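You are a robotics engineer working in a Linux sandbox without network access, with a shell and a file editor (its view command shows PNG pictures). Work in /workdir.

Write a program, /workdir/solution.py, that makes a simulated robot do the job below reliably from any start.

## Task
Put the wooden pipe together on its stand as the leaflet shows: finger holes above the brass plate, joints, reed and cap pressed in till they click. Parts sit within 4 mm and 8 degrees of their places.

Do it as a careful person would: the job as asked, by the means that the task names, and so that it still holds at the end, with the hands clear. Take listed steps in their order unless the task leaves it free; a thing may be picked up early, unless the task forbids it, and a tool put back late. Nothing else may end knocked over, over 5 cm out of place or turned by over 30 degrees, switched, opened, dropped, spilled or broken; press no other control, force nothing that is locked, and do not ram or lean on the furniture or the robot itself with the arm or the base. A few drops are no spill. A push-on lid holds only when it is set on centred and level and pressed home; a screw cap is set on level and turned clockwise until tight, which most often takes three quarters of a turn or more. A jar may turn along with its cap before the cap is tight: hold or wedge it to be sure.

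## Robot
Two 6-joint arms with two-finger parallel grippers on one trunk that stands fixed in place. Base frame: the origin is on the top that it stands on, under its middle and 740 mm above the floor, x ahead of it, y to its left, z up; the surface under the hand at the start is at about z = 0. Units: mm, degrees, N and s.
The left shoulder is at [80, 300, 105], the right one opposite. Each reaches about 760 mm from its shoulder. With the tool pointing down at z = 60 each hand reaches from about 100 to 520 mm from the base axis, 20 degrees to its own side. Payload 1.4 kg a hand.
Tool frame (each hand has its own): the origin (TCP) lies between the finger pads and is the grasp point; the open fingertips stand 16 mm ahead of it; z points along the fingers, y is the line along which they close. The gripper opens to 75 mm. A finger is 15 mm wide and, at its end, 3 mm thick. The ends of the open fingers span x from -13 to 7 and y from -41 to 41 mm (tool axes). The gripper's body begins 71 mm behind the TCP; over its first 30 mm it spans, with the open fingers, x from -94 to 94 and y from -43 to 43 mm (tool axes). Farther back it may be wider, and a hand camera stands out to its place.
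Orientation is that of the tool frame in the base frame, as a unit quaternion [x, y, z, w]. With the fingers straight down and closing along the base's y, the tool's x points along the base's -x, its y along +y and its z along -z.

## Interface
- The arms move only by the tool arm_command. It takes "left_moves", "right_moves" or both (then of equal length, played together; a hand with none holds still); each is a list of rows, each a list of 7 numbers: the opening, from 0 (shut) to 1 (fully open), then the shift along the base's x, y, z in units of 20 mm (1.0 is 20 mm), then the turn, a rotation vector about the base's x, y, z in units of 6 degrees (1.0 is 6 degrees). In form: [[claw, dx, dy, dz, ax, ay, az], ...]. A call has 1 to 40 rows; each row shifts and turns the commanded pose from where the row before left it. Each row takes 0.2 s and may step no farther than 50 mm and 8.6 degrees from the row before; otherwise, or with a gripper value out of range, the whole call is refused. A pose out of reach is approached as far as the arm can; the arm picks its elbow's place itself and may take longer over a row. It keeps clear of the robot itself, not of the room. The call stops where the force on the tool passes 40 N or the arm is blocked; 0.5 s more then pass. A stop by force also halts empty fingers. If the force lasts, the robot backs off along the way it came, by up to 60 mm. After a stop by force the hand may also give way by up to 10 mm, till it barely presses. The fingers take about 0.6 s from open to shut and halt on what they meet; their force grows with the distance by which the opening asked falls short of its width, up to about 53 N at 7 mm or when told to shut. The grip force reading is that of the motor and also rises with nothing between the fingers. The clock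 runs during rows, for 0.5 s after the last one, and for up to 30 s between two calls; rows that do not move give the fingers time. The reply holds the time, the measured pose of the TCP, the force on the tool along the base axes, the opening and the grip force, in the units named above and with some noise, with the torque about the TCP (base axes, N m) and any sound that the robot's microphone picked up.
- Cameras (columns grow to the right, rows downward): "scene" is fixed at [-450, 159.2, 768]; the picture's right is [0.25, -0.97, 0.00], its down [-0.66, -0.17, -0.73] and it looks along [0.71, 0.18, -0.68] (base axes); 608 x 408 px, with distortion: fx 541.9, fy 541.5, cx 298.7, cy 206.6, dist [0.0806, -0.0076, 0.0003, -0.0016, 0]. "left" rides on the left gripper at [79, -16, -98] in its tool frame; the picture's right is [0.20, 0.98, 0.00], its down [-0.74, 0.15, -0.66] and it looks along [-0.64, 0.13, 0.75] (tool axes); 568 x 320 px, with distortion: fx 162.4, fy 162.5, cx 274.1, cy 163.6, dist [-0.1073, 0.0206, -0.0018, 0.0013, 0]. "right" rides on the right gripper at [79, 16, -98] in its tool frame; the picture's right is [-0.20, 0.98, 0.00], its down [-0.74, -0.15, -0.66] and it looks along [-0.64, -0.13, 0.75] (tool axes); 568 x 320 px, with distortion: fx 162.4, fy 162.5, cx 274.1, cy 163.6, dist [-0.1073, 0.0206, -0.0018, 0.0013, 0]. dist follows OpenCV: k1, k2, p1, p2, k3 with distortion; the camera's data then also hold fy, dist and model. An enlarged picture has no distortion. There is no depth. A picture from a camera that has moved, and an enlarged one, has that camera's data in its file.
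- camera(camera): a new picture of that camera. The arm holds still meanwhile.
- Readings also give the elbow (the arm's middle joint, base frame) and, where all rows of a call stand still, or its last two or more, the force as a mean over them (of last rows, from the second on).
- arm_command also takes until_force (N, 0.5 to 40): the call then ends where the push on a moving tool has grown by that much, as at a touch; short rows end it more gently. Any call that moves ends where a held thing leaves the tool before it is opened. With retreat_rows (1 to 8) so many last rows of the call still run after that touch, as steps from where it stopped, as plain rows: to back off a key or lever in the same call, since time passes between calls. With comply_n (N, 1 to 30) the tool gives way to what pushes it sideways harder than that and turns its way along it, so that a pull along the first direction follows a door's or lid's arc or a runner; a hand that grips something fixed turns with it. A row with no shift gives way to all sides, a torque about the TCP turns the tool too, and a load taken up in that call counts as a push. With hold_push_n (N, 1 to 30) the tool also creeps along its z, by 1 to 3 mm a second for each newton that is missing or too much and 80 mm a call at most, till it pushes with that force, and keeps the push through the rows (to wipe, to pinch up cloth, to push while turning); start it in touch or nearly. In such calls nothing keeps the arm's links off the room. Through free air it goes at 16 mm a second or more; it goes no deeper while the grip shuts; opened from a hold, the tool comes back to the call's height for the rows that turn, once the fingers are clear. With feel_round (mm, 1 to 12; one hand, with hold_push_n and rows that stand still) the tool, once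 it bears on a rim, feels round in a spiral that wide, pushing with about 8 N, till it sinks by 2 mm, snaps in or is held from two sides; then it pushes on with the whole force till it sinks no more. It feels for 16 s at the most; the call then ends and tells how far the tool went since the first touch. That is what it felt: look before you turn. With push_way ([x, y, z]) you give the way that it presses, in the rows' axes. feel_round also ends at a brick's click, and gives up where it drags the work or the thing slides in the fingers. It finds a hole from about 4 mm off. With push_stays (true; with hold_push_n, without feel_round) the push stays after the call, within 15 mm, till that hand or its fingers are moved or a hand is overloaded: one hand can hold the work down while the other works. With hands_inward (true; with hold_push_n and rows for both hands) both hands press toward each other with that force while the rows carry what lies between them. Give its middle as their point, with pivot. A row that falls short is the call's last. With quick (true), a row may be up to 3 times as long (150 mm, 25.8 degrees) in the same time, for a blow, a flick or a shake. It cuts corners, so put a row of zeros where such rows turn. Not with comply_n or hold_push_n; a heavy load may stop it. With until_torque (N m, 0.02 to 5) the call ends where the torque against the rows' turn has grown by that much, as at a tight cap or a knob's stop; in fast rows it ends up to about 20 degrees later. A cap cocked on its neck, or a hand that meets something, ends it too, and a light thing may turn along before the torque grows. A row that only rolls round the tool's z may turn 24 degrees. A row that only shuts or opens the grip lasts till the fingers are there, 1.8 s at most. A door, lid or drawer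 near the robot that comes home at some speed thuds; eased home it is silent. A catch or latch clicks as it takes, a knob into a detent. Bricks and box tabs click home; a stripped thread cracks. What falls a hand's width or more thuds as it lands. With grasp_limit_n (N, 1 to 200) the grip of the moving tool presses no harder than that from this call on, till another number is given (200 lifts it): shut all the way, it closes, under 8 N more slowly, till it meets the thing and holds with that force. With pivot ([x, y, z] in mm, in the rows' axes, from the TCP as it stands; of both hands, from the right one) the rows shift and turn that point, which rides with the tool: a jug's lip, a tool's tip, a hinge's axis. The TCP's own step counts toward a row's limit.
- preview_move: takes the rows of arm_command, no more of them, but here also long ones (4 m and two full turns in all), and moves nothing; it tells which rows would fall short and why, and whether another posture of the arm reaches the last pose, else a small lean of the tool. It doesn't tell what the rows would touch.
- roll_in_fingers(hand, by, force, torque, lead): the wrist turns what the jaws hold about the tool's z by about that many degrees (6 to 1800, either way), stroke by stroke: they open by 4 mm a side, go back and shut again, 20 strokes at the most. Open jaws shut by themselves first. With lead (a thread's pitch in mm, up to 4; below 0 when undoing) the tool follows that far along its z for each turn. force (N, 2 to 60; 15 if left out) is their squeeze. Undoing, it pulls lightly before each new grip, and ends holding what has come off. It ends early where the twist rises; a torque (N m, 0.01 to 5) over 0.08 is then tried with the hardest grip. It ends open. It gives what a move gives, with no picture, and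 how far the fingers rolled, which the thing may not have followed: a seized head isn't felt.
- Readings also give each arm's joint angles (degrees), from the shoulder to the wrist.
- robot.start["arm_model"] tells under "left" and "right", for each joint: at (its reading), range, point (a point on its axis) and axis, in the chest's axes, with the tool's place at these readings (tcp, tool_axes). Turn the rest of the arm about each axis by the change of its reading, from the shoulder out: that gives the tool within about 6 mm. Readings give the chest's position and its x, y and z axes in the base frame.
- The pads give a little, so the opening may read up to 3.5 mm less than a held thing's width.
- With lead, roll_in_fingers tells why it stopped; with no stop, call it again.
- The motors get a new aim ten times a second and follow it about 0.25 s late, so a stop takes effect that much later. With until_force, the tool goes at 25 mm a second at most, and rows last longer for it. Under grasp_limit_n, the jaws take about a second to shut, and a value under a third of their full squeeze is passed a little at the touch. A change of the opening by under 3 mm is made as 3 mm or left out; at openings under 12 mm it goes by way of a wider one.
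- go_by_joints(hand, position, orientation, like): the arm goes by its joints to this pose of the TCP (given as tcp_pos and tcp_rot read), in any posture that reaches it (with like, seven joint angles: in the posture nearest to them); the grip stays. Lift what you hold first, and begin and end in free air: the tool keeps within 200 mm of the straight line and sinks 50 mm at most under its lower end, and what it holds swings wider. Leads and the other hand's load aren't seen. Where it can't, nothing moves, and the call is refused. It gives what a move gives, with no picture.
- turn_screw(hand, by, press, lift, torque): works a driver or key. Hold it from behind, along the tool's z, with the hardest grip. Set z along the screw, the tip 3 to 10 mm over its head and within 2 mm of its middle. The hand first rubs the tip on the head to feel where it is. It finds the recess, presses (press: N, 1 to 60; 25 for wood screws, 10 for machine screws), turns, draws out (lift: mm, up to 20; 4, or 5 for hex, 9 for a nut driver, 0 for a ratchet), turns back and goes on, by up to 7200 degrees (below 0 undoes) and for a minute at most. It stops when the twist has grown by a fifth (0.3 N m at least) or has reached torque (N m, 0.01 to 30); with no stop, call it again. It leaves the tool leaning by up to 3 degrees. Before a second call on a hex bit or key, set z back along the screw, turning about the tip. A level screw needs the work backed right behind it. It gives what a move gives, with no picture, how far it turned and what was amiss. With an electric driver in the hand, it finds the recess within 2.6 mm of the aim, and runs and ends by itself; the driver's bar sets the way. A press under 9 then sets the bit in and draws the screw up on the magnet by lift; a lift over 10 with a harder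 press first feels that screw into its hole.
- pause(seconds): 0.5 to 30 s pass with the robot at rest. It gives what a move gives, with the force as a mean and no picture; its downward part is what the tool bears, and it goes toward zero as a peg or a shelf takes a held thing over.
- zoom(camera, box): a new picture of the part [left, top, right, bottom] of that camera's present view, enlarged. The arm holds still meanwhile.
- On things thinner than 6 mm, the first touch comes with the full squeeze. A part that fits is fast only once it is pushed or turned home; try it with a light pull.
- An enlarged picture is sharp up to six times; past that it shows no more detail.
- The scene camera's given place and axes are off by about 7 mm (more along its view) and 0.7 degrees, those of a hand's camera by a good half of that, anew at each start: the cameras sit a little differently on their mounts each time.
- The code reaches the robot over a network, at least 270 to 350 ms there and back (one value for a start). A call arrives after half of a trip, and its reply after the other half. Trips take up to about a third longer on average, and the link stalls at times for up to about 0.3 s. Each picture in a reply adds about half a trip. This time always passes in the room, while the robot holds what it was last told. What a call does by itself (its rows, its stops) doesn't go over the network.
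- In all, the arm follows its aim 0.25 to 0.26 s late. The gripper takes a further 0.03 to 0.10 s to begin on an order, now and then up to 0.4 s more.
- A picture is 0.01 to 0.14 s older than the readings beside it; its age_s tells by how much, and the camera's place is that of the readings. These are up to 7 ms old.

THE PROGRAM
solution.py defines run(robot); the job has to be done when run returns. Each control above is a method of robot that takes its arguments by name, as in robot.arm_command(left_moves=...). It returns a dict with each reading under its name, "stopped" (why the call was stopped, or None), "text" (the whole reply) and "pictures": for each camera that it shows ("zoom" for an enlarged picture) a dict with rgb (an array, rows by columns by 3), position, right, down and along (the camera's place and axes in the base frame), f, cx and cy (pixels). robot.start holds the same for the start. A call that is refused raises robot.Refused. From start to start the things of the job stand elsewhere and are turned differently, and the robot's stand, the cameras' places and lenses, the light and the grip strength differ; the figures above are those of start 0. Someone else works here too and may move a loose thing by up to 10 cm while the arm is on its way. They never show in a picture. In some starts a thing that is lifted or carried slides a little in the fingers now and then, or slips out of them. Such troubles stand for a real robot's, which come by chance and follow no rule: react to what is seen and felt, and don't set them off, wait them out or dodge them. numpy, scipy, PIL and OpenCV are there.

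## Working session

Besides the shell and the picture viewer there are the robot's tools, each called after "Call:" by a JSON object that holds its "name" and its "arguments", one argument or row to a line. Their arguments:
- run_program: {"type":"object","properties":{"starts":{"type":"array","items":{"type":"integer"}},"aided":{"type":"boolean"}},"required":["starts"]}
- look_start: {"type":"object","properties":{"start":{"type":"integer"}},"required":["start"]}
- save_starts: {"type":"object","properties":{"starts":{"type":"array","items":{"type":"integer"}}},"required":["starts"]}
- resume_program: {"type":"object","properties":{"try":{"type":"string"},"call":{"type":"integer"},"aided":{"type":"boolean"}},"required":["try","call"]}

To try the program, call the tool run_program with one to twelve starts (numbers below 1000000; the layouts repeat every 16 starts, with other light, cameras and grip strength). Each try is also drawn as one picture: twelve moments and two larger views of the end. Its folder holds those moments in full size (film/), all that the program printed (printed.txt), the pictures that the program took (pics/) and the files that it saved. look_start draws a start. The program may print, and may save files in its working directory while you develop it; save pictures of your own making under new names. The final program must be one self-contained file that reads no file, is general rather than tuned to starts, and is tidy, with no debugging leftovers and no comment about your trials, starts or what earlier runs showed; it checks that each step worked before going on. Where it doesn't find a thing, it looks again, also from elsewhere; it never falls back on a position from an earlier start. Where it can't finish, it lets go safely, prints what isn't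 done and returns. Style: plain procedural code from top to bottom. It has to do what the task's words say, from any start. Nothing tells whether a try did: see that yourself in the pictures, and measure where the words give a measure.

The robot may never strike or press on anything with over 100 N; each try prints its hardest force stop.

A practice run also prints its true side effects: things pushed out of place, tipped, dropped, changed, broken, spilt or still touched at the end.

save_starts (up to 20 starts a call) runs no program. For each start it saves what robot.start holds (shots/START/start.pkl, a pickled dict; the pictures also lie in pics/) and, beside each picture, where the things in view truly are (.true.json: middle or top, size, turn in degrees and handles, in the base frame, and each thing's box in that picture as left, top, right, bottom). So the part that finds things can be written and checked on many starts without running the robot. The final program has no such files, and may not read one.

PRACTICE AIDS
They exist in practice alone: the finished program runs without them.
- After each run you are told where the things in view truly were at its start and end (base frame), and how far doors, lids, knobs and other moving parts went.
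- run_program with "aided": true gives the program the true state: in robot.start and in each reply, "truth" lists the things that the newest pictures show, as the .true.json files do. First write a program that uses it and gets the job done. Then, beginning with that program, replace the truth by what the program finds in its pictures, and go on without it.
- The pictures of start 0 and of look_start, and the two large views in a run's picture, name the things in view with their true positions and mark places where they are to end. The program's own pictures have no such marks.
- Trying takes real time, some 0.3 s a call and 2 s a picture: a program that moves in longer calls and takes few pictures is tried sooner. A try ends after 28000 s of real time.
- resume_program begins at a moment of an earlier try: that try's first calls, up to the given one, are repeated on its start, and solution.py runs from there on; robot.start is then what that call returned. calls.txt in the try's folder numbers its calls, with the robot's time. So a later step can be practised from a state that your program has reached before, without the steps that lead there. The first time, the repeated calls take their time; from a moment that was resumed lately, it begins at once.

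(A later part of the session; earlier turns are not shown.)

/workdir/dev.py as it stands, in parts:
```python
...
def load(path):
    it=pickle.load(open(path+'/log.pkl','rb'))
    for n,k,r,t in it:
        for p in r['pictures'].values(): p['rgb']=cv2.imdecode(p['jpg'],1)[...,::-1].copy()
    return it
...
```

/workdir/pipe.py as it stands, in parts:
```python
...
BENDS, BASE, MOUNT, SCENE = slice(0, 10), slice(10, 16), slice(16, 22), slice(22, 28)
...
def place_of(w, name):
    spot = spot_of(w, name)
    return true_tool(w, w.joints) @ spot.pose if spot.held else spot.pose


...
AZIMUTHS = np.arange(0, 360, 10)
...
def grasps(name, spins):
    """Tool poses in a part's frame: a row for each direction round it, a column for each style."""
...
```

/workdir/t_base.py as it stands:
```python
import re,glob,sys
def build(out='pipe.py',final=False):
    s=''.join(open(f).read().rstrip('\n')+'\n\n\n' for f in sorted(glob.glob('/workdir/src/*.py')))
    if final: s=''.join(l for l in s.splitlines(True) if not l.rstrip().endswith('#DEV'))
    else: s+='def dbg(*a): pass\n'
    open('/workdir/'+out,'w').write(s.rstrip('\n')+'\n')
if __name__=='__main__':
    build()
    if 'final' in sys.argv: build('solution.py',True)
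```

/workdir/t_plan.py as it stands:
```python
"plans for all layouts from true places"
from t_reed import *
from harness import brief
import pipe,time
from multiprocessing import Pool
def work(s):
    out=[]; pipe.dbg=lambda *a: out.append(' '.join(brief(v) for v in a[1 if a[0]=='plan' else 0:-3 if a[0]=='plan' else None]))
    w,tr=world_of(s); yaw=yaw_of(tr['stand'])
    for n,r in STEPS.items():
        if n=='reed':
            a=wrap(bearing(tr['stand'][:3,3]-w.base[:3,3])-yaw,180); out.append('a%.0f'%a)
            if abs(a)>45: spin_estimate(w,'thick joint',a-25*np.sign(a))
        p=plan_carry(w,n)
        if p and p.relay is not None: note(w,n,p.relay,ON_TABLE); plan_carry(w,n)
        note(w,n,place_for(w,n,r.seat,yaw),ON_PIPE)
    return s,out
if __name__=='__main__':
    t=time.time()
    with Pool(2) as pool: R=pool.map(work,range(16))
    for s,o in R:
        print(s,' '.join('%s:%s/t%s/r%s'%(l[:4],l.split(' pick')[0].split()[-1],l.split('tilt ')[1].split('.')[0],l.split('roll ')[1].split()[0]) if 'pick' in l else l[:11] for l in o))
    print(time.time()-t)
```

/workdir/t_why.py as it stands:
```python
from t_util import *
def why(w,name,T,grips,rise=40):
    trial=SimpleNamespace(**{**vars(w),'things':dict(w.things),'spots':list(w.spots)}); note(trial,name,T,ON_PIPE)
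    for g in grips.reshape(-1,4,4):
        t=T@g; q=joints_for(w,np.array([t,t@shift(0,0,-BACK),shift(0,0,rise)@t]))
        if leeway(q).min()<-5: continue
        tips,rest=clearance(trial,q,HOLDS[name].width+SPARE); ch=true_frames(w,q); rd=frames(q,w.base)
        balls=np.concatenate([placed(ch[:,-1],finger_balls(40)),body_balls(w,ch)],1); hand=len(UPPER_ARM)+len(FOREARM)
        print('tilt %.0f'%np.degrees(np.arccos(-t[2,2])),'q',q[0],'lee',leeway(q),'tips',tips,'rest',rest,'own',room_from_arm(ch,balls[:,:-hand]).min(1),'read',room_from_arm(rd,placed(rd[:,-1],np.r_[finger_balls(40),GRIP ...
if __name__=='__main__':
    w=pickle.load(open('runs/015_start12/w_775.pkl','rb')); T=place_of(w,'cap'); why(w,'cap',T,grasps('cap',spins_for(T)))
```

```bash
cd /workdir && export OMP_NUM_THREADS=1 && python3 t_base.py && python3 t_plan.py; cat t_util.py t_reed.py | head -60; python3 - <<'E'
from t_why import *
w=pickle.load(open('runs/015_start13/w_468.pkl','rb')); T=place_of(w,'narrow ferrule'); print(T[:3,3], w.errors[BASE])
why(w,'narrow ferrule',T,grasps('narrow ferrule',AZIMUTHS[::2])[:, :14])
E
```

```text
0 bell:-3.14/t15/r0 wide:-0.91/t22/r0 thic:-3.96/t90/r0 narr:-1.35/t30/r0 slim:-3.91/t37/r0 a-42 reed:-4.74/t45/r0 cap :-2.46/t90/r0
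1 bell:-3.26/t22/r0 wide:-0.78/t30/r0 thic:-1.52/t90/r0 narr:-5.02/t37/r180 slim:-2.73/t45/r0 a-51 reed:-3.47/t45/r0 cap :-2.85/t75/r0
2 bell:-3.06/t52/r0 wide:-0.95/t37/r0 thic:-2.16/t60/r0 narr:-1.06/t30/r0 slim:-2.74/t52/r0 a-78 reed:-3.82/t52/r0 cap :-4.40/t75/r180
3 bell:-3.14/t15/r0 wide:-1.07/t15/r0 thic:-2.26/t67/r0 narr:-inf/t0/r0 relay -3.20 narr:-1.43/t30/r0 slim:-2.61/t52/r0 a50 reed:-4.85/t52/r0 cap :-3.93/t67/r0
4 bell:-3.25/t22/r0 wide:-0.79/t30/r0 thic:-2.53/t67/r180 narr:-1.15/t30/r0 slim:-3.91/t30/r0 a85 reed:-5.22/t45/r0 cap :-2.82/t90/r0
5 bell:-3.12/t15/r0 wide:-1.09/t22/r0 thic:-3.09/t67/r180 narr:-1.48/t30/r0 slim:-2.10/t60/r0 a-31 reed:-4.32/t52/r0 cap :-inf/t0/r0 relay -3.88 cap :-2.88/t67/r0
6 bell:-3.24/t22/r0 wide:-1.31/t15/r0 thic:-1.79/t90/r0 narr:-4.57/t37/r180 slim:-2.33/t60/r0 a52 reed:-2.98/t45/r0 cap :-2.70/t75/r0
7 bell:-3.09/t15/r0 wide:-0.84/t15/r0 thic:-1.94/t60/r0 narr:-1.00/t30/r0 slim:-2.19/t67/r0 a81 reed:-3.06/t52/r0 cap :-2.52/t90/r0
8 bell:-3.12/t15/r0 wide:-1.04/t15/r0 thic:-2.25/t75/r0 narr:-1.14/t37/r0 slim:-1.60/t60/r0 a-15 reed:-3.63/t52/r0 cap :-inf/t0/r0 relay -3.67 cap :-2.66/t75/r0
9 bell:-3.11/t15/r0 wide:-1.52/t7/r0 thic:-1.99/t67/r0 narr:-1.35/t30/r0 slim:-2.19/t60/r0 a37 reed:-3.76/t52/r0 cap :-inf/t0/r0 relay -4.60 cap :-2.55/t60/r0
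10 bell:-3.16/t15/r0 wide:-0.95/t15/r0 thic:-inf/t0/r0 relay -3.40 thic:-1.60/t75/r0 narr:-1.34/t30/r0 slim:-1.83/t52/r0 a-40 reed:-2.82/t52/r0 cap :-2.52/t60/r0
11 bell:-3.11/t15/r0 wide:-0.88/t15/r0 thic:-4.04/t52/r180 narr:-2.17/t22/r0 slim:-1.08/t60/r0 a53 reed:-4.11/t45/r0 cap :-inf/t0/r0 relay -3.70 cap :-2.71/t82/r0
12 bell:-3.20/t52/r0 wide:-0.98/t15/r0 thic:-1.63/t67/r0 narr:-1.25/t30/r0 slim:-1.79/t60/r0 a6 reed:-2.82/t45/r0 cap :-3.95/t97/r0
13 bell:-3.13/t15/r0 wide:-0.96/t15/r0 thic:-3.46/t82/r0 narr:-2.07/t22/r0 slim:-1.37/t60/r0 a19 reed:-4.65/t45/r0 cap :-4.81/t82/r0
14 bell:-3.32/t15/r0 wide:-0.92/t15/r0 thic:-2.17/t75/r0 narr:-4.63/t37/r180 slim:-2.46/t60/r0 a-55 reed:-3.22/t52/r0 cap :-2.75/t90/r0
15 bell:-3.09/t15/r0 wide:-0.94/t15/r0 thic:-inf/t0/r0 relay -3.35 thic:-1.62/t67/r0 narr:-3.20/t30/r180 slim:-1.65/t60/r0 a-3 reed:-2.73/t45/r0 cap :-2.41/t82/r0
21.578176736831665
import sys,pickle,json; sys.path.insert(0,'/workdir')
import numpy as np, cv2
import pipe as P
from pipe import *
from dev import load
from mont import mont
np.set_printoptions(suppress=True,linewidth=220,precision=1,sign=' ',floatmode='fixed')
cv2.setNumThreads(1)
NAMES={'pipe stand':'stand','joint rack':'rack','pipe bell':'bell','wide ferrule':'wide ferrule','narrow ferrule':'narrow ferrule','thick pipe joint':'thick joint','slim pipe joint':'slim joint','cane reed':'reed','reed cap':'cap','leaflet':'leaflet'}
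def tpose(t):
    n=NAMES[t['name']]; return shift(*t['centre'])@turn(Z,t['yaw'])@turn(Y,t['tilt'])@shift(0,0,-t['size'][2]/2)
def truth(s):
    return {NAMES[x['name']]:tpose(x) for c in('scene','left','right') for x in json.load(open(f'/workdir/shots/{s%16}/pics/000_{c}.true.json'))['things']}
def cpose(p): return pose(Rotation.from_matrix(np.array([p['right'],p['down'],p['along']]).T).as_matrix(),p['position'])
def rpose(r,h): return pose(Rotation.from_quat(r[h+'_tcp_rot']).as_matrix(),r[h+'_tcp_pos'])
def world(start,h):
    side=1 if h=='left' else -1; w=SimpleNamespace(hand=h,side=side,base=shift(60,300*side,105),errors=ERRORS.copy(),spread=np.diag(ERROR_SPREAD**2),spots=[],things={},lost={},sightings=[],opening=75,idle=np.zeros((0,4)))
    w.mount=inverse(rpose(start,h))@cpose(start['pictures'][h]); w.scene=cpose(start['pictures']['scene']); w.joints=solve_joints(rpose(start,h),w.base); return w
def dots(im,uv,c,k=1,r=.7):
    for a,b in (uv+.5)*k-.5:
        if abs(a)<1e4 and abs(b)<1e4: cv2.circle(im,(int(a*16),int(b*16)),int(r*16),c,-1,cv2.LINE_AA,4)
def draw(w,pic,names=None,k=1,balls=False,im=None,seen=None,c=(255,0,0)):
    if im is None: im=cv2.resize(pic.rgb[...,::-1],None,fx=k,fy=k,interpolation=cv2.INTER_CUBIC)
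    C=camera_of(w,pic.joints,pic.by_hand)
    for n in (w.things if names is None else names):
        S=expect(w,pic,spot_of(w,n))[0] if seen is None else seen
        pts,d,sh=shown_edges(w,pic,n,S); dots(im,pixels(pic,carry(S,pts)),c,k)
    if balls:
        B=robot_balls(w,pic.joints,pic.opening); c=carry(inverse(C),B[:,:3])
        for p,uv,r in zip(c,pixels(pic,c),B[:,3]):
            if p[2]>r+10: cv2.circle(im,tuple(int(v*k) for v in uv),int(k*r*pic.focal/p[2]),(0,255,0),1,cv2.LINE_AA)
    return im
from t_util import *
import pipe
def world_of(s):
    st=pickle.load(open(f'shots/{s}/start.pkl','rb')); st.setdefault('text',''); tr=truth(s); w=begin(SimpleNamespace(start=st),'left' if tr['stand'][1,3]>0 else 'right'); w.floor,w.margin=0,15
    if 'reed' not in tr: tr['reed']=tr['rack']@shift(58,0,11)
    if 'leaflet' not in tr: tr['leaflet']={12:shift(591,79,0)@turn(Z,-140),15:shift(540,-70,0)@turn(Z,-45)}[s]
    if 'cap' not in tr: tr['cap']=tpose({'name': 'reed cap', 'centre': [19.0, -128.0, 12.0], 'size': [24.0, 24.0, 53.0], 'yaw': -39.0, 'tilt': 90})
    d=tr['stand'][:3,3]-w.base[:3,3]; d[2]=0
    if np.linalg.norm(d)<235: tr['stand']=shift(*42*unit(d))@tr['stand']
    for n,T in tr.items(): note(w,n,T,ON_TABLE)
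    w.table=np.array([middle_of(w,n)[:2] for n in w.things if n!='leaflet']); w.faced={'reed','slim joint'}
    return w,tr
if __name__=='__main__':
  for s in range(16):
    w,tr=world_of(s)
    for n,r in list(STEPS.items())[:5]: note(w,n,place_for(w,n,r.seat,yaw_of(tr['stand'])),ON_PIPE)
    T=tr['reed']; g=grasps('reed',AZIMUTHS); f=lambda a:' '.join('%4.1f'%-v if np.isfinite(v) else '   .' for v in a)
    S=place_for(w,'reed',94,yaw_of(tr['stand']))
    print(s,'reed r %.0f'%np.hypot(*(T-w.base)[:2,3]),'stand r %.0f'%np.hypot(*(tr['stand']-w.base)[:2,3]), 'rack rel yaw %.0f'%wrap(yaw_of(tr['rack'])-bearing((T-w.base)[:3,3])))
    print('  take',f(ease(w,'reed',T,g,40).max(0).reshape(-1,2).max(1)[:13]),'| any',f(ease(w,'reed',T,g,40,True).max(0).reshape(-1,2).max(1)[:13]))
    print('  put ',f(ease(w,'reed',S,g,33).max(0).reshape(-1,2).max(1)[:13]),'| any',f(ease(w,'reed',S,g,33,True).max(0).reshape(-1,2).max(1)[:13]))
[ 134.6 -342.3   -0.2] [ 7.8 -0.6 -0.7 -0.2 -0.6 -0.0]
tilt 0 q [-61.4 -57.9 158.1  80.6   2.5 120.2] lee [-2.2 -2.6 -2.6] tips [  3.3  36.7  31.7] rest [-109.5  -98.2 -101.3] own [-52.4 -47.4 -49.4] read [-53.9 -50.3 -50.5] wr [ 47.7  48.1  48.0] about [ 13.4  16.3  15.9]
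tilt 0 q [-19.8 -32.4 151.9  61.4   2.0 -18.2] lee [ 23.1  14.9  16.1] tips [  3.3  36.7  31.7] rest [-26.9 -21.6 -22.8] own [-34.9 -29.6 -30.8] read [-12.6  -0.0  -0.3] wr [ 120.9  121.5  121.4] about [ 20.8  31.2  30.0]
tilt 8 q [-16.6 -22.4 149.0  61.4   4.2 -14.9] lee [ 26.0  15.0  15.5] tips [  2.4  35.4  30.7] rest [-30.0 -22.0 -24.2] own [-38.0 -30.0 -32.2] read [-10.1   8.0   4.1] wr [ 142.3  148.5  142.8] about [-4.5  0.4  4.8]
tilt 15 q [-14.3 -12.8 145.8  62.5   5.8 -12.3] lee [ 25.5  14.2  14.3] tips [  2.3  34.2  30.7] rest [-31.9 -17.1 -22.5] own [-39.9 -25.1 -30.5] read [-3.8 15.1  8.4] wr [ 162.7  174.6  163.3] about [-26.4 -14.9 -18.2]
tilt 23 q [-12.7  -3.7 142.4  64.2   7.0 -10.2] lee [ 23.8  12.8  12.7] tips [  2.3  32.3  30.7] rest [-44.7 -33.6 -34.9] own [-35.6 -17.8 -27.0] read [  4.0  22.9  12.9] wr [ 181.7  199.2  182.5] about [-44.7 -33.6 -34.9]
tilt 30 q [-11.5   5.1 139.0  66.3   7.9  -8.4] lee [ 21.7  10.9  10.9] tips [  2.3  29.7  30.7] rest [-45.1 -39.7 -43.5] own [-28.2 -10.0 -22.8] read [ 12.3  30.6  17.1] wr [ 199.1  221.9  199.8] about [-45.1 -39.7 -43.5]
tilt 38 q [-10.6  13.6 135.6  68.9   8.7  -6.8] lee [ 19.1   8.6   8.8] tips [  2.3  23.7  30.7] rest [-43.4 -36.9 -42.4] own [-20.3  -2.6 -18.5] read [ 16.1  37.8  17.0] wr [ 214.3  242.0  215.1] about [-43.4 -36.9 -42.4]
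tilt 45 q [ -9.9  21.7 132.2  71.7   9.3  -5.4] lee [ 16.3   6.1   6.7] tips [  2.3  16.1  30.7] rest [-43.1 -37.7 -41.7] own [-12.8   4.0 -14.6] read [ 16.1  43.9  17.0] wr [ 227.1  259.3  228.0] about [-43.1 -37.7 -41.7]
tilt 0 q [-65.9 -52.3 157.4  75.7   2.5  95.7] lee [ 12.3   2.8   3.8] tips [  3.3  36.7  31.7] rest [-90.2 -88.6 -91.9] own [-45.3 -44.9 -46.1] read [-45.1 -43.0 -44.4] wr [ 62.9  63.2  63.2] about [ 16.3  18.7  18.1]
tilt 0 q [-12.9 -34.7 152.8  62.8   1.9 -31.3] lee [ 22.2  13.7  14.8] tips [  3.3  36.7  31.7] rest [-22.8 -27.2 -28.0] own [-11.3 -12.3 -12.6] read [-11.4 -12.7 -13.0] wr [ 113.8  114.3  114.2] about [ 24.8  31.2  31.1]
tilt 8 q [-45.7 -48.9 155.8  77.0   9.2 116.1] lee [ 1.9 -2.6  1.7] tips [  2.9  35.9  31.3] rest [-84.4 -82.1 -85.5] own [-41.6 -40.9 -43.5] read [-41.5 -39.1 -40.9] wr [ 68.6  71.6  69.0] about [ 21.1  20.7  24.1]
tilt 8 q [ -7.5 -25.2 150.5  62.3   5.4 -25.7] lee [ 24.5  14.2  14.7] tips [  2.4  35.4  30.7] rest [ -7.9  -3.3 -14.5] own [-15.9  -9.7  -9.2] read [-0.3 -0.8 -6.4] wr [ 133.2  138.9  133.7] about [  6.6  13.8  15.9]
tilt 15 q [ -3.6 -15.8 147.8  62.7   7.9 -21.4] lee [ 25.3  13.9  13.9] tips [  2.3  34.2  30.7] rest [-12.1  -5.1  -5.5] own [-20.1 -13.1 -13.5] read [  7.0  10.4   0.1] wr [ 152.3  163.6  152.8] about [-2.6  3.8  4.4]
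tilt 23 q [ -0.9  -6.7 144.9  63.8   9.9 -17.9] lee [ 24.2  13.0  12.8] tips [  2.3  32.3  30.7] rest [-14.3  -6.8  -7.9] own [-22.3 -12.6 -15.9] read [  9.8  20.7   5.8] wr [ 170.3  187.2  171.0] about [-3.5  1.7  0.2]
tilt 30 q [  1.2   2.3 141.9  65.4  11.4 -14.9] lee [ 22.6  11.6  11.4] tips [  2.3  29.7  30.7] rest [-14.0 -12.3  -8.6] own [-22.0  -9.6 -16.6] read [ 10.8  29.7  10.5] wr [ 186.9  209.0  187.7] about [-4.7 -0.5  2.1]
tilt 38 q [  2.7  11.0 138.8  67.4  12.6 -12.4] lee [ 20.6   9.9   9.8] tips [  2.3  26.4  30.7] rest [-19.4 -19.4  -8.3] own [-19.2  -5.1 -16.3] read [ 10.7  34.1  11.7] wr [ 201.6  228.6  202.5] about [-11.4   0.3   0.4]
tilt 45 q [  3.8  19.4 135.6  69.8  13.6 -10.1] lee [ 18.2   7.8   8.1] tips [  2.3  21.1  30.7] rest [-25.0 -25.2  -9.1] own [-15.0  -0.1 -15.2] read [ 10.8  37.9  11.7] wr [ 214.1  245.5  214.9] about [-18.6  -1.4  -4.1]
tilt 0 q [-64.6 -46.7 156.3  71.1   2.5  77.0] lee [ 16.9   6.6   7.6] tips [  3.3  36.7  31.7] rest [-65.7 -73.4 -75.1] own [-30.6 -33.8 -35.2] read [-31.4 -34.3 -35.1] wr [ 78.6  79.0  78.9] about [ 30.4  30.3  30.0]
tilt 0 q [ -6.5 -38.0 153.9  65.0   1.8 -45.0] lee [ 21.1  11.8  12.9] tips [  3.3  36.7  31.7] rest [-45.3 -50.6 -51.7] own [-20.6 -23.3 -23.9] read [-21.3 -23.3 -23.8] wr [ 103.6  104.1  104.0] about [ 37.2  49.1  46.4]
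tilt 8 q [-47.1 -47.5 155.5  73.2   9.9  94.5] lee [ 14.8   4.5   5.8] tips [  2.9  35.9  31.3] rest [-72.4 -69.8 -73.5] own [-34.3 -32.9 -34.8] read [-34.6 -32.6 -34.3] wr [ 76.0  76.9  76.4] about [ 53.3  54.0  54.2]
tilt 8 q [  1.5 -29.5 152.5  63.8   6.5 -36.7] lee [ 22.5  12.8  13.3] tips [  2.4  35.4  30.7] rest [-30.4 -32.2 -40.9] own [-13.5 -14.5 -18.7] read [-13.9 -14.3 -18.5] wr [ 120.1  125.2  120.5] about [ 30.9  41.2  40.0]
tilt 15 q [-29.7 -43.8 154.4  75.5  16.3 112.5] lee [ 5.5 -2.1  3.1] tips [  2.5  34.3  30.9] rest [-73.1 -59.2 -67.7] own [-35.1 -28.3 -33.0] read [-34.7 -27.4 -31.4] wr [ 80.6  85.7  81.0] about [ 52.8  55.2  53.8]
tilt 15 q [  7.2 -20.5 150.6  63.4   9.9 -30.4] lee [ 24.4  13.1  13.1] tips [  2.3  34.2  30.7] rest [-14.9 -11.9 -30.0] own [ -5.9  -4.5 -13.4] read [ -6.3  -4.5 -13.2] wr [ 137.2  147.7  137.8] about [ 33.7  44.2  39.8]
tilt 23 q [ 11.3 -11.2 148.3  63.7  12.5 -25.3] lee [ 24.3  12.9  12.6] tips [  2.3  32.3  30.7] rest [  1.4   4.3 -19.1] own [-6.5 -3.7 -8.0] read [ 1.7  5.8 -7.9] wr [ 154.0  169.8  154.6] about [ 27.8  44.9  43.1]
tilt 30 q [ 14.4  -2.0 145.8  64.4  14.5 -21.1] lee [ 23.6  12.3  11.9] tips [  2.3  29.7  30.7] rest [-6.0  1.5 -8.4] own [-11.4  -6.5  -6.7] read [ 5.8 15.5 -2.7] wr [ 169.6  190.7  170.4] about [ 14.5  44.5  45.0]
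tilt 38 q [ 16.6   7.1 143.1  65.7  16.0 -17.5] lee [ 22.3  11.3  10.9] tips [  2.3  26.4  30.7] rest [-15.5   1.4  -2.7] own [-14.4  -6.6 -10.7] read [  5.8  24.0   2.4] wr [ 183.6  209.6  184.4] about [  2.5  33.4  37.7]
tilt 45 q [ 18.2  15.9 140.4  67.4  17.3 -14.4] lee [ 20.6   9.8   9.8] tips [  2.3  26.4  30.7] rest [-15.6  -1.1  -5.5] own [-15.0  -4.7 -13.5] read [  5.9  26.9   7.0] wr [ 195.5  226.1  196.4] about [-9.5 14.4 21.5]
tilt 0 q [-60.5 -41.6 155.0  67.4   2.5  61.1] lee [ 20.0   9.7  10.8] tips [  3.3  36.7  31.7] rest [-58.4 -62.6 -65.2] own [-26.7 -28.0 -30.7] read [-27.5 -28.9 -30.7] wr [ 93.2  93.5  93.5] about [ 46.5  44.1  44.0]
tilt 0 q [ -1.1 -42.3 155.2  68.0   1.8 -59.5] lee [ 19.8   9.2  10.3] tips [  3.3  36.7  31.7] rest [-59.4 -58.9 -64.6] own [-27.2 -28.2 -31.4] read [-27.9 -27.2 -30.3] wr [ 90.8  91.2  91.2] about [  53.4  171.7   76.4]
tilt 8 q [-46.4 -46.0 155.2  69.5   9.5  75.1] lee [ 18.5   7.6   9.3] tips [  2.9  35.9  31.3] rest [-62.3 -64.5 -67.2] own [-29.0 -29.3 -32.0] read [-29.4 -29.9 -31.8] wr [ 83.6  82.5  83.9] about [ 60.6  70.7  60.9]
tilt 8 q [ 10.1 -35.4 154.8  66.2   7.5 -48.1] lee [ 20.2  10.6  11.1] tips [  2.4  35.4  30.7] rest [-51.5 -53.9 -62.4] own [-23.6 -25.8 -30.1] read [-24.0 -24.9 -29.1] wr [ 103.4  107.7  103.8] about [ 58.4  75.1  75.1]
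tilt 15 q [-29.6 -46.3 155.0  72.3  17.2  91.9] lee [ 15.7   4.5   6.7] tips [  2.5  34.3  30.9] rest [-61.2 -59.8 -67.6] own [-28.9 -28.0 -32.5] read [-29.0 -27.6 -31.9] wr [ 79.9  81.2  80.4] about [  74.8  128.0  105.0]
tilt 15 q [ 18.3 -26.8 153.8  65.1  11.6 -39.2] lee [ 21.2  11.5  11.5] tips [  2.3  34.2  30.7] rest [-41.3 -43.2 -57.2] own [-18.8 -20.1 -27.3] read [-19.0 -19.3 -26.5] wr [ 118.1  127.4  118.6] about [ 62.4  76.0  75.1]
tilt 23 q [-12.9 -42.1 154.4  75.4  23.6 109.9] lee [ 8.1 -3.0  3.0] tips [  2.3  32.3  30.7] rest [-62.5 -54.6 -65.5] own [-30.9 -27.6 -31.7] read [-29.4 -24.9 -30.8] wr [ 83.3  90.1  83.7] about [  54.7   77.0  149.7]
tilt 23 q [ 24.1 -17.4 152.3  64.3  14.7 -32.3] lee [ 22.7  12.1  11.6] tips [  2.3  32.3  30.7] rest [-28.5 -28.1 -50.0] own [-12.5 -12.5 -23.6] read [-12.8 -12.1 -23.0] wr [ 133.3  148.0  133.8] about [ 53.4  75.0  75.8]
tilt 30 q [ 28.4  -7.7 150.5  64.0  17.0 -26.7] lee [ 24.0  12.4  11.7] tips [  2.3  29.7  30.7] rest [-14.1 -10.4 -41.3] own [ -5.2  -3.5 -19.0] read [ -5.7  -3.5 -18.8] wr [ 147.8  167.9  148.5] about [ 43.4  71.9  71.6]
tilt 38 q [ 31.4   2.0 148.4  64.2  18.8 -22.0] lee [ 23.8  12.3  11.6] tips [  2.3  26.4  30.7] rest [ -6.0   0.2 -31.3] own [ -7.4  -7.8 -13.8] read [ -1.1   5.9 -14.0] wr [ 161.0  186.1  161.8] about [ 33.7  59.1  60.9]
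tilt 45 q [ 33.7  11.5 146.0  65.0  20.3 -18.0] lee [ 23.0  11.8  11.2] tips [  2.3  26.4  30.7] rest [-10.4  -2.2 -20.9] own [-13.1 -10.2 -10.8] read [ 1.4 15.6 -8.8] wr [ 172.4  202.0  173.3] about [ 33.9  50.6  49.7]
tilt 0 q [-54.8 -37.4 153.7  64.5   2.4  46.8] lee [ 21.3  12.2  13.3] tips [  3.3  36.7  31.7] rest [-40.9 -46.7 -47.8] own [-18.7 -21.5 -21.9] read [-19.2 -21.7 -22.2] wr [ 105.6  106.0  105.9] about [ 62.9  58.5  58.6]
tilt 0 q [  2.7 -47.5 156.5  71.9   1.7 -75.7] lee [ 16.1   5.9   6.9] tips [  3.3  36.7  31.7] rest [-68.6 -74.2 -76.1] own [-32.1 -35.6 -37.1] read [-32.9 -34.8 -36.3] wr [ 75.9  76.4  76.3] about [  79.4  175.6  175.9]
< truncated lines 112-175 >
...45.9 -48.4 -36.1] wr [ 62.8  66.8  63.0] about [ 14.8  41.7  16.4]
tilt 30 q [-121.4  -22.3  159.5   67.4  -15.4   36.6] lee [ 15.5   9.0   7.2] tips [  2.3  29.7  30.7] rest [ -88.0  -99.3 -102.1] own [-38.9 -45.6 -46.1] read [-41.5 -47.5 -49.1] wr [ 100.3  118.9  100.5] about [ 140.3  149.1  134.8]
tilt 37 q [-126.4  -10.5  158.6   64.7  -16.9   29.8] lee [ 16.4  11.3   9.1] tips [  2.3  26.4  30.7] rest [-87.8 -83.7 -91.8] own [-38.3 -37.7 -42.7] read [-41.5 -40.3 -44.3] wr [ 112.8  136.8  113.3] about [ 169.2  169.8  148.5]
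tilt 45 q [-129.9    1.4  157.2   62.6  -18.0   24.4] lee [ 17.8  12.4  11.0] tips [  2.3  26.4  30.7] rest [-84.3 -59.3 -93.6] own [-41.3 -25.4 -42.3] read [-40.0 -28.6 -45.0] wr [ 123.8  152.7  124.5] about [ 200.6  195.3  174.7]
tilt 0 q [ -6.5 -38.0 153.9  65.0   1.8 -45.0] lee [ 21.1  11.8  12.9] tips [  3.3  36.7  31.7] rest [-45.3 -50.6 -51.7] own [-20.6 -23.3 -23.9] read [-21.3 -23.3 -23.8] wr [ 103.6  104.1  104.0] about [ 37.2  49.1  46.4]
tilt 0 q [-64.6 -46.7 156.3  71.1   2.5  77.0] lee [ 16.9   6.6   7.6] tips [  3.3  36.7  31.7] rest [-65.7 -73.4 -75.1] own [-30.6 -33.8 -35.2] read [-31.4 -34.3 -35.1] wr [ 78.6  79.0  78.9] about [ 30.4  30.3  30.0]
tilt 7 q [-17.7 -44.8 154.9  66.8  -4.4 -55.9] lee [ 20.1  10.0  11.9] tips [  2.9  35.9  31.3] rest [-57.3 -65.8 -61.9] own [-27.0 -30.3 -28.8] read [-27.3 -30.6 -28.8] wr [ 89.3  86.9  89.7] about [ 51.1  57.2  54.4]
tilt 7 q [-79.3 -41.5 156.7  69.2  -3.9  62.1] lee [ 18.3   8.0   8.7] tips [  2.4  35.4  30.7] rest [-59.9 -68.7 -74.5] own [-29.3 -31.5 -35.4] read [-29.9 -32.4 -35.5] wr [ 87.3  90.6  87.5] about [ 42.7  42.4  38.6]
tilt 15 q [-32.7 -48.5 155.5  69.5 -12.3 -70.5] lee [ 18.5   6.9   9.7] tips [  2.5  34.3  30.9] rest [-64.8 -75.9 -70.4] own [-31.5 -34.4 -32.7] read [-32.1 -35.5 -33.0] wr [ 79.4  77.2  79.8] about [ 61.3  69.1  62.1]
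tilt 15 q [-90.2 -33.6 156.4  67.5  -8.7  50.5] lee [ 18.6   9.2   9.2] tips [  2.3  34.2  30.7] rest [-59.3 -70.0 -75.3] own [-28.2 -32.1 -34.3] read [-29.0 -33.0 -35.5] wr [  99.7  107.8   99.9] about [ 69.3  78.7  64.9]
tilt 22 q [-50.3 -47.5 155.6  73.2 -20.3 -88.8] lee [ 14.8   2.5   5.9] tips [  2.3  32.3  30.7] rest [-68.2 -78.2 -75.9] own [-32.9 -34.6 -35.5] read [-34.1 -36.7 -36.4] wr [ 75.9  78.4  76.3] about [ 49.7  36.1  50.3]
tilt 22 q [-98.0 -24.1 155.8  65.9 -12.1  41.6] lee [ 19.2  10.4   9.9] tips [  2.3  32.3  30.7] rest [-63.0 -63.3 -77.2] own [-32.0 -28.7 -34.9] read [-31.6 -29.8 -36.3] wr [ 113.5  127.1  113.8] about [ 109.5  111.5   95.4]
tilt 30 q [-103.5  -13.8  154.6   64.6  -14.5   34.6] lee [ 20.4  11.6  10.5] tips [  2.3  29.7  30.7] rest [-74.8 -49.5 -76.1] own [-38.5 -21.3 -33.8] read [-37.6 -22.9 -35.7] wr [ 127.3  146.4  127.8] about [ 149.6  148.2  125.9]
tilt 37 q [-107.4   -3.4  153.0   63.7  -16.4   29.0] lee [ 22.0  12.5  11.2] tips [  2.3  26.4  30.7] rest [-71.7 -37.9 -70.8] own [-38.3 -16.9 -30.7] read [-37.4 -18.1 -33.2] wr [ 140.1  164.3  140.7] about [ 189.7  185.5  160.0]
tilt 45 q [-110.2    7.0  151.0   63.4  -17.8   24.2] lee [ 24.0  12.9  11.8] tips [  2.3  26.4  30.7] rest [-79.1 -44.1 -62.1] own [-41.3 -21.5 -25.9] read [-39.7 -20.7 -29.1] wr [ 151.2  180.1  151.9] about [ 228.1  221.5  194.4]
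tilt 0 q [ -1.1 -42.3 155.2  68.0   1.8 -59.5] lee [ 19.8   9.2  10.3] tips [  3.3  36.7  31.7] rest [-59.4 -58.9 -64.6] own [-27.2 -28.2 -31.4] read [-27.9 -27.2 -30.3] wr [ 90.8  91.2  91.2] about [  53.4  171.7   76.4]
tilt 0 q [-60.5 -41.6 155.0  67.4   2.5  61.1] lee [ 20.0   9.7  10.8] tips [  3.3  36.7  31.7] rest [-58.4 -62.6 -65.2] own [-26.7 -28.0 -30.7] read [-27.5 -28.9 -30.7] wr [ 93.2  93.5  93.5] about [ 46.5  44.1  44.0]
tilt 7 q [-15.8 -46.2 155.2  70.2  -5.4 -74.1] lee [ 17.8   7.1   8.7] tips [  2.9  35.9  31.3] rest [-63.1 -61.4 -65.3] own [-28.8 -28.1 -31.8] read [-29.9 -28.5 -30.9] wr [ 82.3  81.6  82.7] about [  57.0  132.9  144.5]
tilt 7 q [-71.1 -34.4 154.4  65.7  -3.1  50.3] lee [ 20.6  11.1  11.6] tips [  2.4  35.4  30.7] rest [-51.7 -54.8 -61.3] own [-22.3 -23.9 -28.4] read [-23.7 -25.1 -28.8] wr [ 106.6  110.9  106.9] about [ 65.0  60.8  57.4]
tilt 15 q [-32.7 -45.9 154.9  72.8 -12.9 -91.3] lee [ 15.2   4.1   6.1] tips [  2.5  34.3  30.9] rest [-68.3 -65.5 -65.7] own [-30.4 -28.8 -31.4] read [-32.4 -30.5 -30.9] wr [ 80.1  82.0  80.5] about [ 75.4  75.6  96.5]
tilt 15 q [-78.8 -25.7 153.1  64.6  -7.2  42.0] lee [ 21.9  11.9  11.9] tips [  2.3  34.2  30.7] rest [-55.2 -41.7 -54.7] own [-26.5 -17.4 -24.7] read [-26.1 -18.8 -25.5] wr [ 121.8  131.1  122.1] about [ 96.3  92.0  82.3]
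tilt 22 q [ -49.1  -41.1  154.1   75.8  -18.9 -109.0] lee [ 9.0 -1.4  2.5] tips [  2.3  32.3  30.7] rest [-73.3 -62.9 -64.5] own [-32.1 -27.0 -29.9] read [-34.7 -29.2 -30.1] wr [ 84.8  92.3  85.1] about [ 59.3  56.1  58.7]
tilt 22 q [-84.3 -16.4 151.5  64.1 -10.2  35.4] lee [ 23.5  12.3  11.9] tips [  2.3  32.3  30.7] rest [-62.8 -27.1 -46.7] own [-32.0  -9.7 -20.3] read [-31.6 -11.4 -21.5] wr [ 137.3  152.0  137.7] about [ 134.3  129.9  113.5]
tilt 30 q [-88.3  -6.8 149.6  64.0 -12.5  30.1] lee [ 24.0  12.4  11.8] tips [  2.3  29.7  30.7] rest [-74.5 -31.4 -38.9] own [-36.9 -12.6 -15.3] read [-37.4 -13.6 -17.4] wr [ 152.1  172.1  152.6] about [ 175.4  170.5  148.2]
tilt 37 q [-91.2   2.7 147.4  64.5 -14.3  25.6] lee [ 23.5  12.2  11.5] tips [  2.3  26.4  30.7] rest [-71.3 -35.3 -30.5] own [-34.5 -14.9 -10.3] read [-35.5 -16.5 -13.3] wr [ 165.5  190.6  166.2] about [ 217.1  211.8  184.8]
tilt 45 q [-93.3  12.1 144.9  65.4 -15.7  21.7] lee [ 22.6  11.4  11.0] tips [  2.3  26.4  30.7] rest [-78.9 -40.7 -30.8] own [-41.1 -20.4 -17.2] read [-39.6 -20.5 -15.6] wr [ 177.1  206.7  177.8] about [ 230.3  229.9  222.0]
tilt 0 q [  2.7 -47.5 156.5  71.9   1.7 -75.7] lee [ 16.1   5.9   6.9] tips [  3.3  36.7  31.7] rest [-68.6 -74.2 -76.1] own [-32.1 -35.6 -37.1] read [-32.9 -34.8 -36.3] wr [ 75.9  76.4  76.3] about [  79.4  175.6  175.9]
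tilt 0 q [-54.8 -37.4 153.7  64.5   2.4  46.8] lee [ 21.3  12.2  13.3] tips [  3.3  36.7  31.7] rest [-40.9 -46.7 -47.8] own [-18.7 -21.5 -21.9] read [-19.2 -21.7 -22.2] wr [ 105.6  106.0  105.9] about [ 62.9  58.5  58.6]
tilt 8 q [-15.4 -47.7 155.6  73.9  -5.5 -93.9] lee [ 14.1   4.0   5.2] tips [  2.9  35.9  31.3] rest [-75.9 -69.7 -77.1] own [-35.2 -33.2 -36.0] read [-36.5 -33.0 -36.3] wr [ 74.7  76.0  75.1] about [  63.9  133.1  144.8]
tilt 8 q [-62.4 -28.8 152.1  63.4  -2.1  39.0] lee [ 22.9  13.1  13.6] tips [  2.4  35.4  30.7] rest [-41.7 -28.0 -37.8] own [-21.1 -11.9 -16.5] read [-21.0 -12.6 -17.3] wr [ 122.7  127.8  123.0] about [ 67.3  80.3  76.9]
tilt 15 q [ -32.6  -43.4  154.3   76.0  -11.7 -111.7] lee [ 6.3 -0.9  2.6] tips [  2.5  34.3  30.9] rest [-78.5 -65.2 -73.5] own [-35.5 -28.9 -33.5] read [-37.6 -30.6 -34.7] wr [ 80.7  86.4  81.2] about [ 71.7  80.4  97.3]
tilt 15 q [-67.7 -19.7 150.0  63.2  -5.3  33.1] lee [ 24.8  13.3  13.3] tips [  2.3  34.2  30.7] rest [-51.7 -16.1 -27.3] own [-21.9  -2.7 -10.9] read [-25.8  -7.1 -12.1] wr [ 140.2  150.7  140.6] about [ 120.3  113.6  104.1]
tilt 23 q [-71.6 -10.4 147.6  63.6  -7.8  28.3] lee [ 24.4  13.0  12.7] tips [  2.3  32.3  30.7] rest [-58.2 -19.1 -16.6] own [-22.6  -5.8  -5.2] read [-26.6  -8.2  -7.4] wr [ 157.3  173.2  157.8] about [ 159.0  152.8  136.7]
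tilt 30 q [-74.5  -1.3 145.0  64.6  -9.7  24.4] lee [ 23.4  12.2  11.8] tips [  2.3  29.7  30.7] rest [-57.9 -23.2 -17.0] own [-27.3  -7.8  -4.8] read [-27.3  -9.5  -8.4] wr [ 173.1  194.3  173.8] about [ 200.0  194.7  172.3]
tilt 38 q [-76.6   7.7 142.2  66.0 -11.3  21.0] lee [ 22.0  11.0  10.8] tips [  2.3  26.4  30.7] rest [-56.7 -27.6 -19.6] own [-25.5 -11.9  -7.7] read [-27.9 -13.1  -8.6] wr [ 187.3  213.4  188.0] about [ 230.9  230.9  209.4]
tilt 45 q [-78.2  16.4 139.4  67.9 -12.5  18.0] lee [ 20.1   9.4   9.5] tips [  2.3  26.4  30.7] rest [-56.1 -34.3 -22.2] own [-25.4 -14.1 -11.3] read [-26.4 -17.3  -9.8] wr [ 199.4  230.0  200.2] about [ 230.9  230.9  230.9]
tilt 0 q [  3.2 -53.3 157.6  76.6   1.7 -95.2] lee [ 11.4   2.1   3.1] tips [  3.3  36.7  31.7] rest [ -95.7 -101.1 -108.6] own [-48.1 -48.5 -50.3] read [-47.9 -49.0 -51.9] wr [ 60.1  60.6  60.6] about [  85.3  184.4  184.8]
tilt 0 q [-48.3 -34.2 152.6  62.5   2.4  33.2] lee [ 22.4  13.9  15.1] tips [  3.3  36.7  31.7] rest [-31.8 -21.0 -21.8] own [-13.0  -9.9 -10.2] read [-15.4  -9.8 -10.2] wr [ 115.3  115.7  115.6] about [ 64.8  72.6  72.8]
tilt 8 q [ -17.2  -49.0  155.9   77.7   -4.7 -115.8] lee [ 2.2 -2.0  1.6] tips [  2.9  35.9  31.3] rest [-90.1 -87.2 -98.1] own [-43.0 -42.5 -46.5] read [-44.5 -42.4 -47.4] wr [ 67.4  70.8  67.8] about [  79.3  128.8  141.1]
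tilt 8 q [-53.4 -24.7 150.2  62.1  -0.9  28.1] lee [ 24.8  14.4  14.9] tips [  2.4  35.4  30.7] rest [-33.8  -7.6 -11.0] own [-12.0   1.4  -3.5] read [-14.7  -1.9  -4.1] wr [ 135.1  140.8  135.5] about [ 64.2  98.3  94.7]
tilt 15 q [-56.9 -15.3 147.3  62.7  -3.3  24.1] lee [ 25.3  14.0  14.0] tips [  2.3  34.2  30.7] rest [-33.0  -7.0 -11.3] own [-13.1   1.5  -0.7] read [-15.2  -1.0  -3.3] wr [ 154.5  165.8  155.0] about [  58.9  132.9  123.4]
tilt 23 q [-59.5  -6.1 144.3  63.9  -5.1  20.8] lee [ 24.1  13.0  12.8] tips [  2.3  32.3  30.7] rest [-35.9  -5.3 -11.5] own [-12.6   2.5  -0.5] read [-15.5  -0.2  -3.3] wr [ 172.8  189.6  173.4] about [  56.8  172.1  156.2]
tilt 30 q [-61.4   2.8 141.2  65.6  -6.5  18.1] lee [ 22.4  11.5  11.3] tips [  2.3  29.7  30.7] rest [-34.7  -4.1 -11.3] own [-14.6   2.7  -1.2] read [-14.9  -1.2  -3.7] wr [ 189.6  211.7  190.2] about [  57.7  213.3  191.3]
tilt 38 q [-62.8  11.4 138.0  67.7  -7.7  15.7] lee [ 20.3   9.6   9.6] tips [  2.3  26.4  30.7] rest [-37.4  -4.4 -12.5] own [-13.7   0.9  -4.2] read [-16.7  -1.2  -4.6] wr [ 204.4  231.5  205.1] about [  56.3  230.4  227.3]
tilt 45 q [-63.9  19.7 134.9  70.2  -8.6  13.6] lee [ 17.8   7.4   7.8] tips [  2.3  26.4  30.7] rest [-36.8  -6.0 -19.1] own [-15.1   1.6  -4.0] read [-17.0  -0.5  -8.2] wr [ 217.0  248.5  217.8] about [  50.8  230.5   78.5]
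tilt 0 q [  -2.7  -58.7  158.3   81.5    1.8 -121.2] lee [-3.2 -3.3 -3.3] tips [  3.3  36.7  31.7] rest [-106.7 -108.8 -111.4] own [-53.5 -51.5 -52.6] read [-54.4 -52.7 -54.4] wr [ 45.3  45.8  45.7] about [ 182.6  178.2  178.8]
tilt 0 q [-41.4 -32.1 151.7  61.2   2.3  20.2] lee [ 23.3  15.1  16.3] tips [  3.3  36.7  31.7] rest [-26.7  -6.1  -6.2] own [-15.1  -2.9  -4.0] read [-13.3  -0.8  -2.1] wr [ 121.8  122.3  122.2] about [ 60.9  63.4  63.3]
tilt 8 q [-44.2 -22.1 148.8  61.4   0.3  17.3] lee [ 26.2  15.1  15.6] tips [  2.4  35.4  30.7] rest [-20.1  -0.2  -6.3] own [-12.7  -3.9  -5.3] read [-9.8  2.1 -1.6] wr [ 143.4  149.6  143.9] about [ 56.2  64.0  63.3]
tilt 15 q [-46.2 -12.5 145.5  62.5  -1.1  15.0] lee [ 25.5  14.2  14.3] tips [  2.3  34.2  30.7] rest [-18.1   5.2  -6.7] own [-11.7  -1.6  -4.8] read [-8.1  4.8 -1.1] wr [ 164.0  176.0  164.6] about [ 50.0  62.9  63.7]
tilt 23 q [-47.7  -3.4 142.0  64.3  -2.2  13.1] lee [ 23.7  12.7  12.7] tips [  2.3  32.3  30.7] rest [-14.3  10.3  -7.2] own [-9.4  2.7 -3.3] read [-5.0  7.3 -1.4] wr [ 183.2  200.8  183.9] about [ 43.8  63.6  62.6]
tilt 30 q [-48.8   5.4 138.6  66.5  -3.0  11.6] lee [ 21.5  10.8  10.8] tips [  2.3  29.7  30.7] rest [-10.2  15.2  -7.6] own [-5.3  7.7 -1.3] read [-2.9  9.8 -1.6] wr [ 200.7  223.5  201.4] about [ 36.3  62.7  62.5]
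tilt 38 q [-49.6  13.8 135.1  69.1  -3.7  10.2] lee [ 18.9   8.5   8.7] tips [  2.3  26.3  30.7] rest [-9.4 19.9 -7.9] own [-0.5 12.9  0.9] read [-2.5 12.1 -1.8] wr [ 216.0  243.7  216.8] about [ 26.9  60.7  55.2]
tilt 45 q [-50.2  22.0 131.7  71.9  -4.3   9.0] lee [ 16.1   5.9   6.5] tips [  2.3  21.2  30.7] rest [-10.4  21.4  -8.0] own [  2.8  17.5   2.8] read [-2.6 14.3 -1.9] wr [ 229.0  261.1  229.7] about [ 25.9  48.8  44.7]
tilt 0 q [-34.2 -31.1 151.3  60.7   2.2   7.4] lee [ 23.7  15.6  16.8] tips [  3.3  36.7  31.7] rest [-66.4 -22.6 -25.1] own [-37.9 -30.6 -32.0] read [-33.2  -9.8 -12.6] wr [ 125.0  125.5  125.5] about [ 38.0  39.0  38.9]
tilt 8 q [-35.0 -20.8 148.1  61.1   1.6   6.5] lee [ 26.9  15.4  15.9] tips [  2.4  35.4  30.7] rest [-44.6 -17.2 -20.8] own [-36.2 -25.2 -28.8] read [-22.3   0.9  -4.8] wr [ 147.5  153.9  148.0] about [ 30.5  30.4  32.6]
tilt 15 q [-35.6 -11.2 144.5  62.5   1.2   5.9] lee [ 25.5  14.3  14.4] tips [  2.3  34.2  30.7] rest [-25.0  -9.3 -15.9] own [-33.0 -17.3 -23.9] read [-10.1  12.0   3.0] wr [ 168.7  180.9  169.3] about [ 26.7  24.7  26.8]
tilt 23 q [-36.0  -2.0 140.9  64.5   0.9   5.4] lee [ 23.5  12.6  12.5] tips [  2.3  32.3  30.7] rest [-17.8  -0.7 -10.5] own [-25.8  -8.7 -18.5] read [  1.6  16.3   2.9] wr [ 188.3  206.2  189.0] about [ 20.3  25.1  25.0]
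tilt 30 q [-36.3   6.7 137.3  67.0   0.6   4.9] lee [ 21.0  10.4  10.4] tips [  2.3  29.7  30.7] rest [-9.5  7.5 -5.4] own [-17.5  -0.5 -13.4] read [  2.0  20.2   2.8] wr [ 206.1  229.2  206.8] about [ 13.0  24.9  24.5]
tilt 38 q [-36.6  15.0 133.7  69.8   0.4   4.5] lee [ 18.2   7.9   8.2] tips [  2.3  26.3  30.7] rest [-19.5   4.2  -0.7] own [-9.5  6.8 -8.7] read [  1.9  23.9   2.7] wr [ 221.6  249.7  222.4] about [-2.5 24.6 23.0]
tilt 45 q [-36.8  23.1 130.2  72.8   0.2   4.2] lee [ 15.2   5.1   5.8] tips [  2.3  18.2  30.7] rest [-25.0  -1.3   2.2] own [-2.4 12.9 -4.7] read [  1.9  27.3   2.7] wr [ 234.7  267.3  235.5] about [-15.7  13.0  17.7]
tilt 0 q [-26.9 -31.2 151.4  60.7   2.1  -5.4] lee [ 23.6  15.5  16.7] tips [  3.3  36.7  31.7] rest [-65.6 -41.4 -44.3] own [-50.0 -49.4 -52.3] read [-32.8  -9.7 -12.4] wr [ 124.7  125.2  125.2] about [ 26.6  29.3  29.2]
tilt 8 q [-25.8 -20.9 148.2  61.1   2.9  -4.1] lee [ 26.8  15.4  15.9] tips [  2.4  35.4  30.7] rest [-54.1 -30.5 -36.2] own [-62.1 -38.5 -44.2] read [-22.5   0.6  -5.0] wr [ 147.1  153.5  147.6] about [  7.4  11.4  16.7]
tilt 15 q [-25.0 -11.3 144.6  62.5   3.5  -3.2] lee [ 25.5  14.3  14.4] tips [  2.3  34.2  30.7] rest [-41.7 -19.1 -27.9] own [-49.7 -27.1 -35.9] read [-10.5  11.5   2.6] wr [ 168.2  180.5  168.8] about [-5.8 -4.2  1.2]
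tilt 23 q [-24.4  -2.1 141.0  64.5   4.0  -2.4] lee [ 23.5  12.6  12.5] tips [  2.3  32.3  30.7] rest [-29.5 -16.2 -20.4] own [-37.5 -16.5 -28.4] read [  1.0  21.8   9.6] wr [ 187.8  205.7  188.5] about [-11.7 -16.2  -7.8]
tilt 30 q [-24.0   6.6 137.4  66.9   4.3  -1.8] lee [ 21.1  10.4  10.5] tips [  2.3  29.7  30.7] rest [-18.4 -21.9 -13.7] own [-26.4  -6.9 -21.7] read [  8.7  30.8   9.5] wr [ 205.5  228.7  206.3] about [-17.1 -21.9 -10.2]
tilt 38 q [-23.7  14.9 133.8  69.7   4.6  -1.2] lee [ 18.3   7.9   8.2] tips [  2.3  26.4  30.7] rest [-26.3 -30.7 -15.9] own [-16.7   1.4 -15.8] read [  8.7  35.5   9.6] wr [ 221.0  249.1  221.8] about [-26.3 -21.5 -15.9]
tilt 45 q [-23.4  23.0 130.3  72.7   4.8  -0.6] lee [ 15.3   5.1   5.8] tips [  2.3  26.0  30.7] rest [-25.0 -33.1 -20.4] own [ -8.4   8.3 -10.9] read [  8.9  39.8   9.8] wr [ 234.1  266.7  234.9] about [-23.6 -24.1 -20.4]
```

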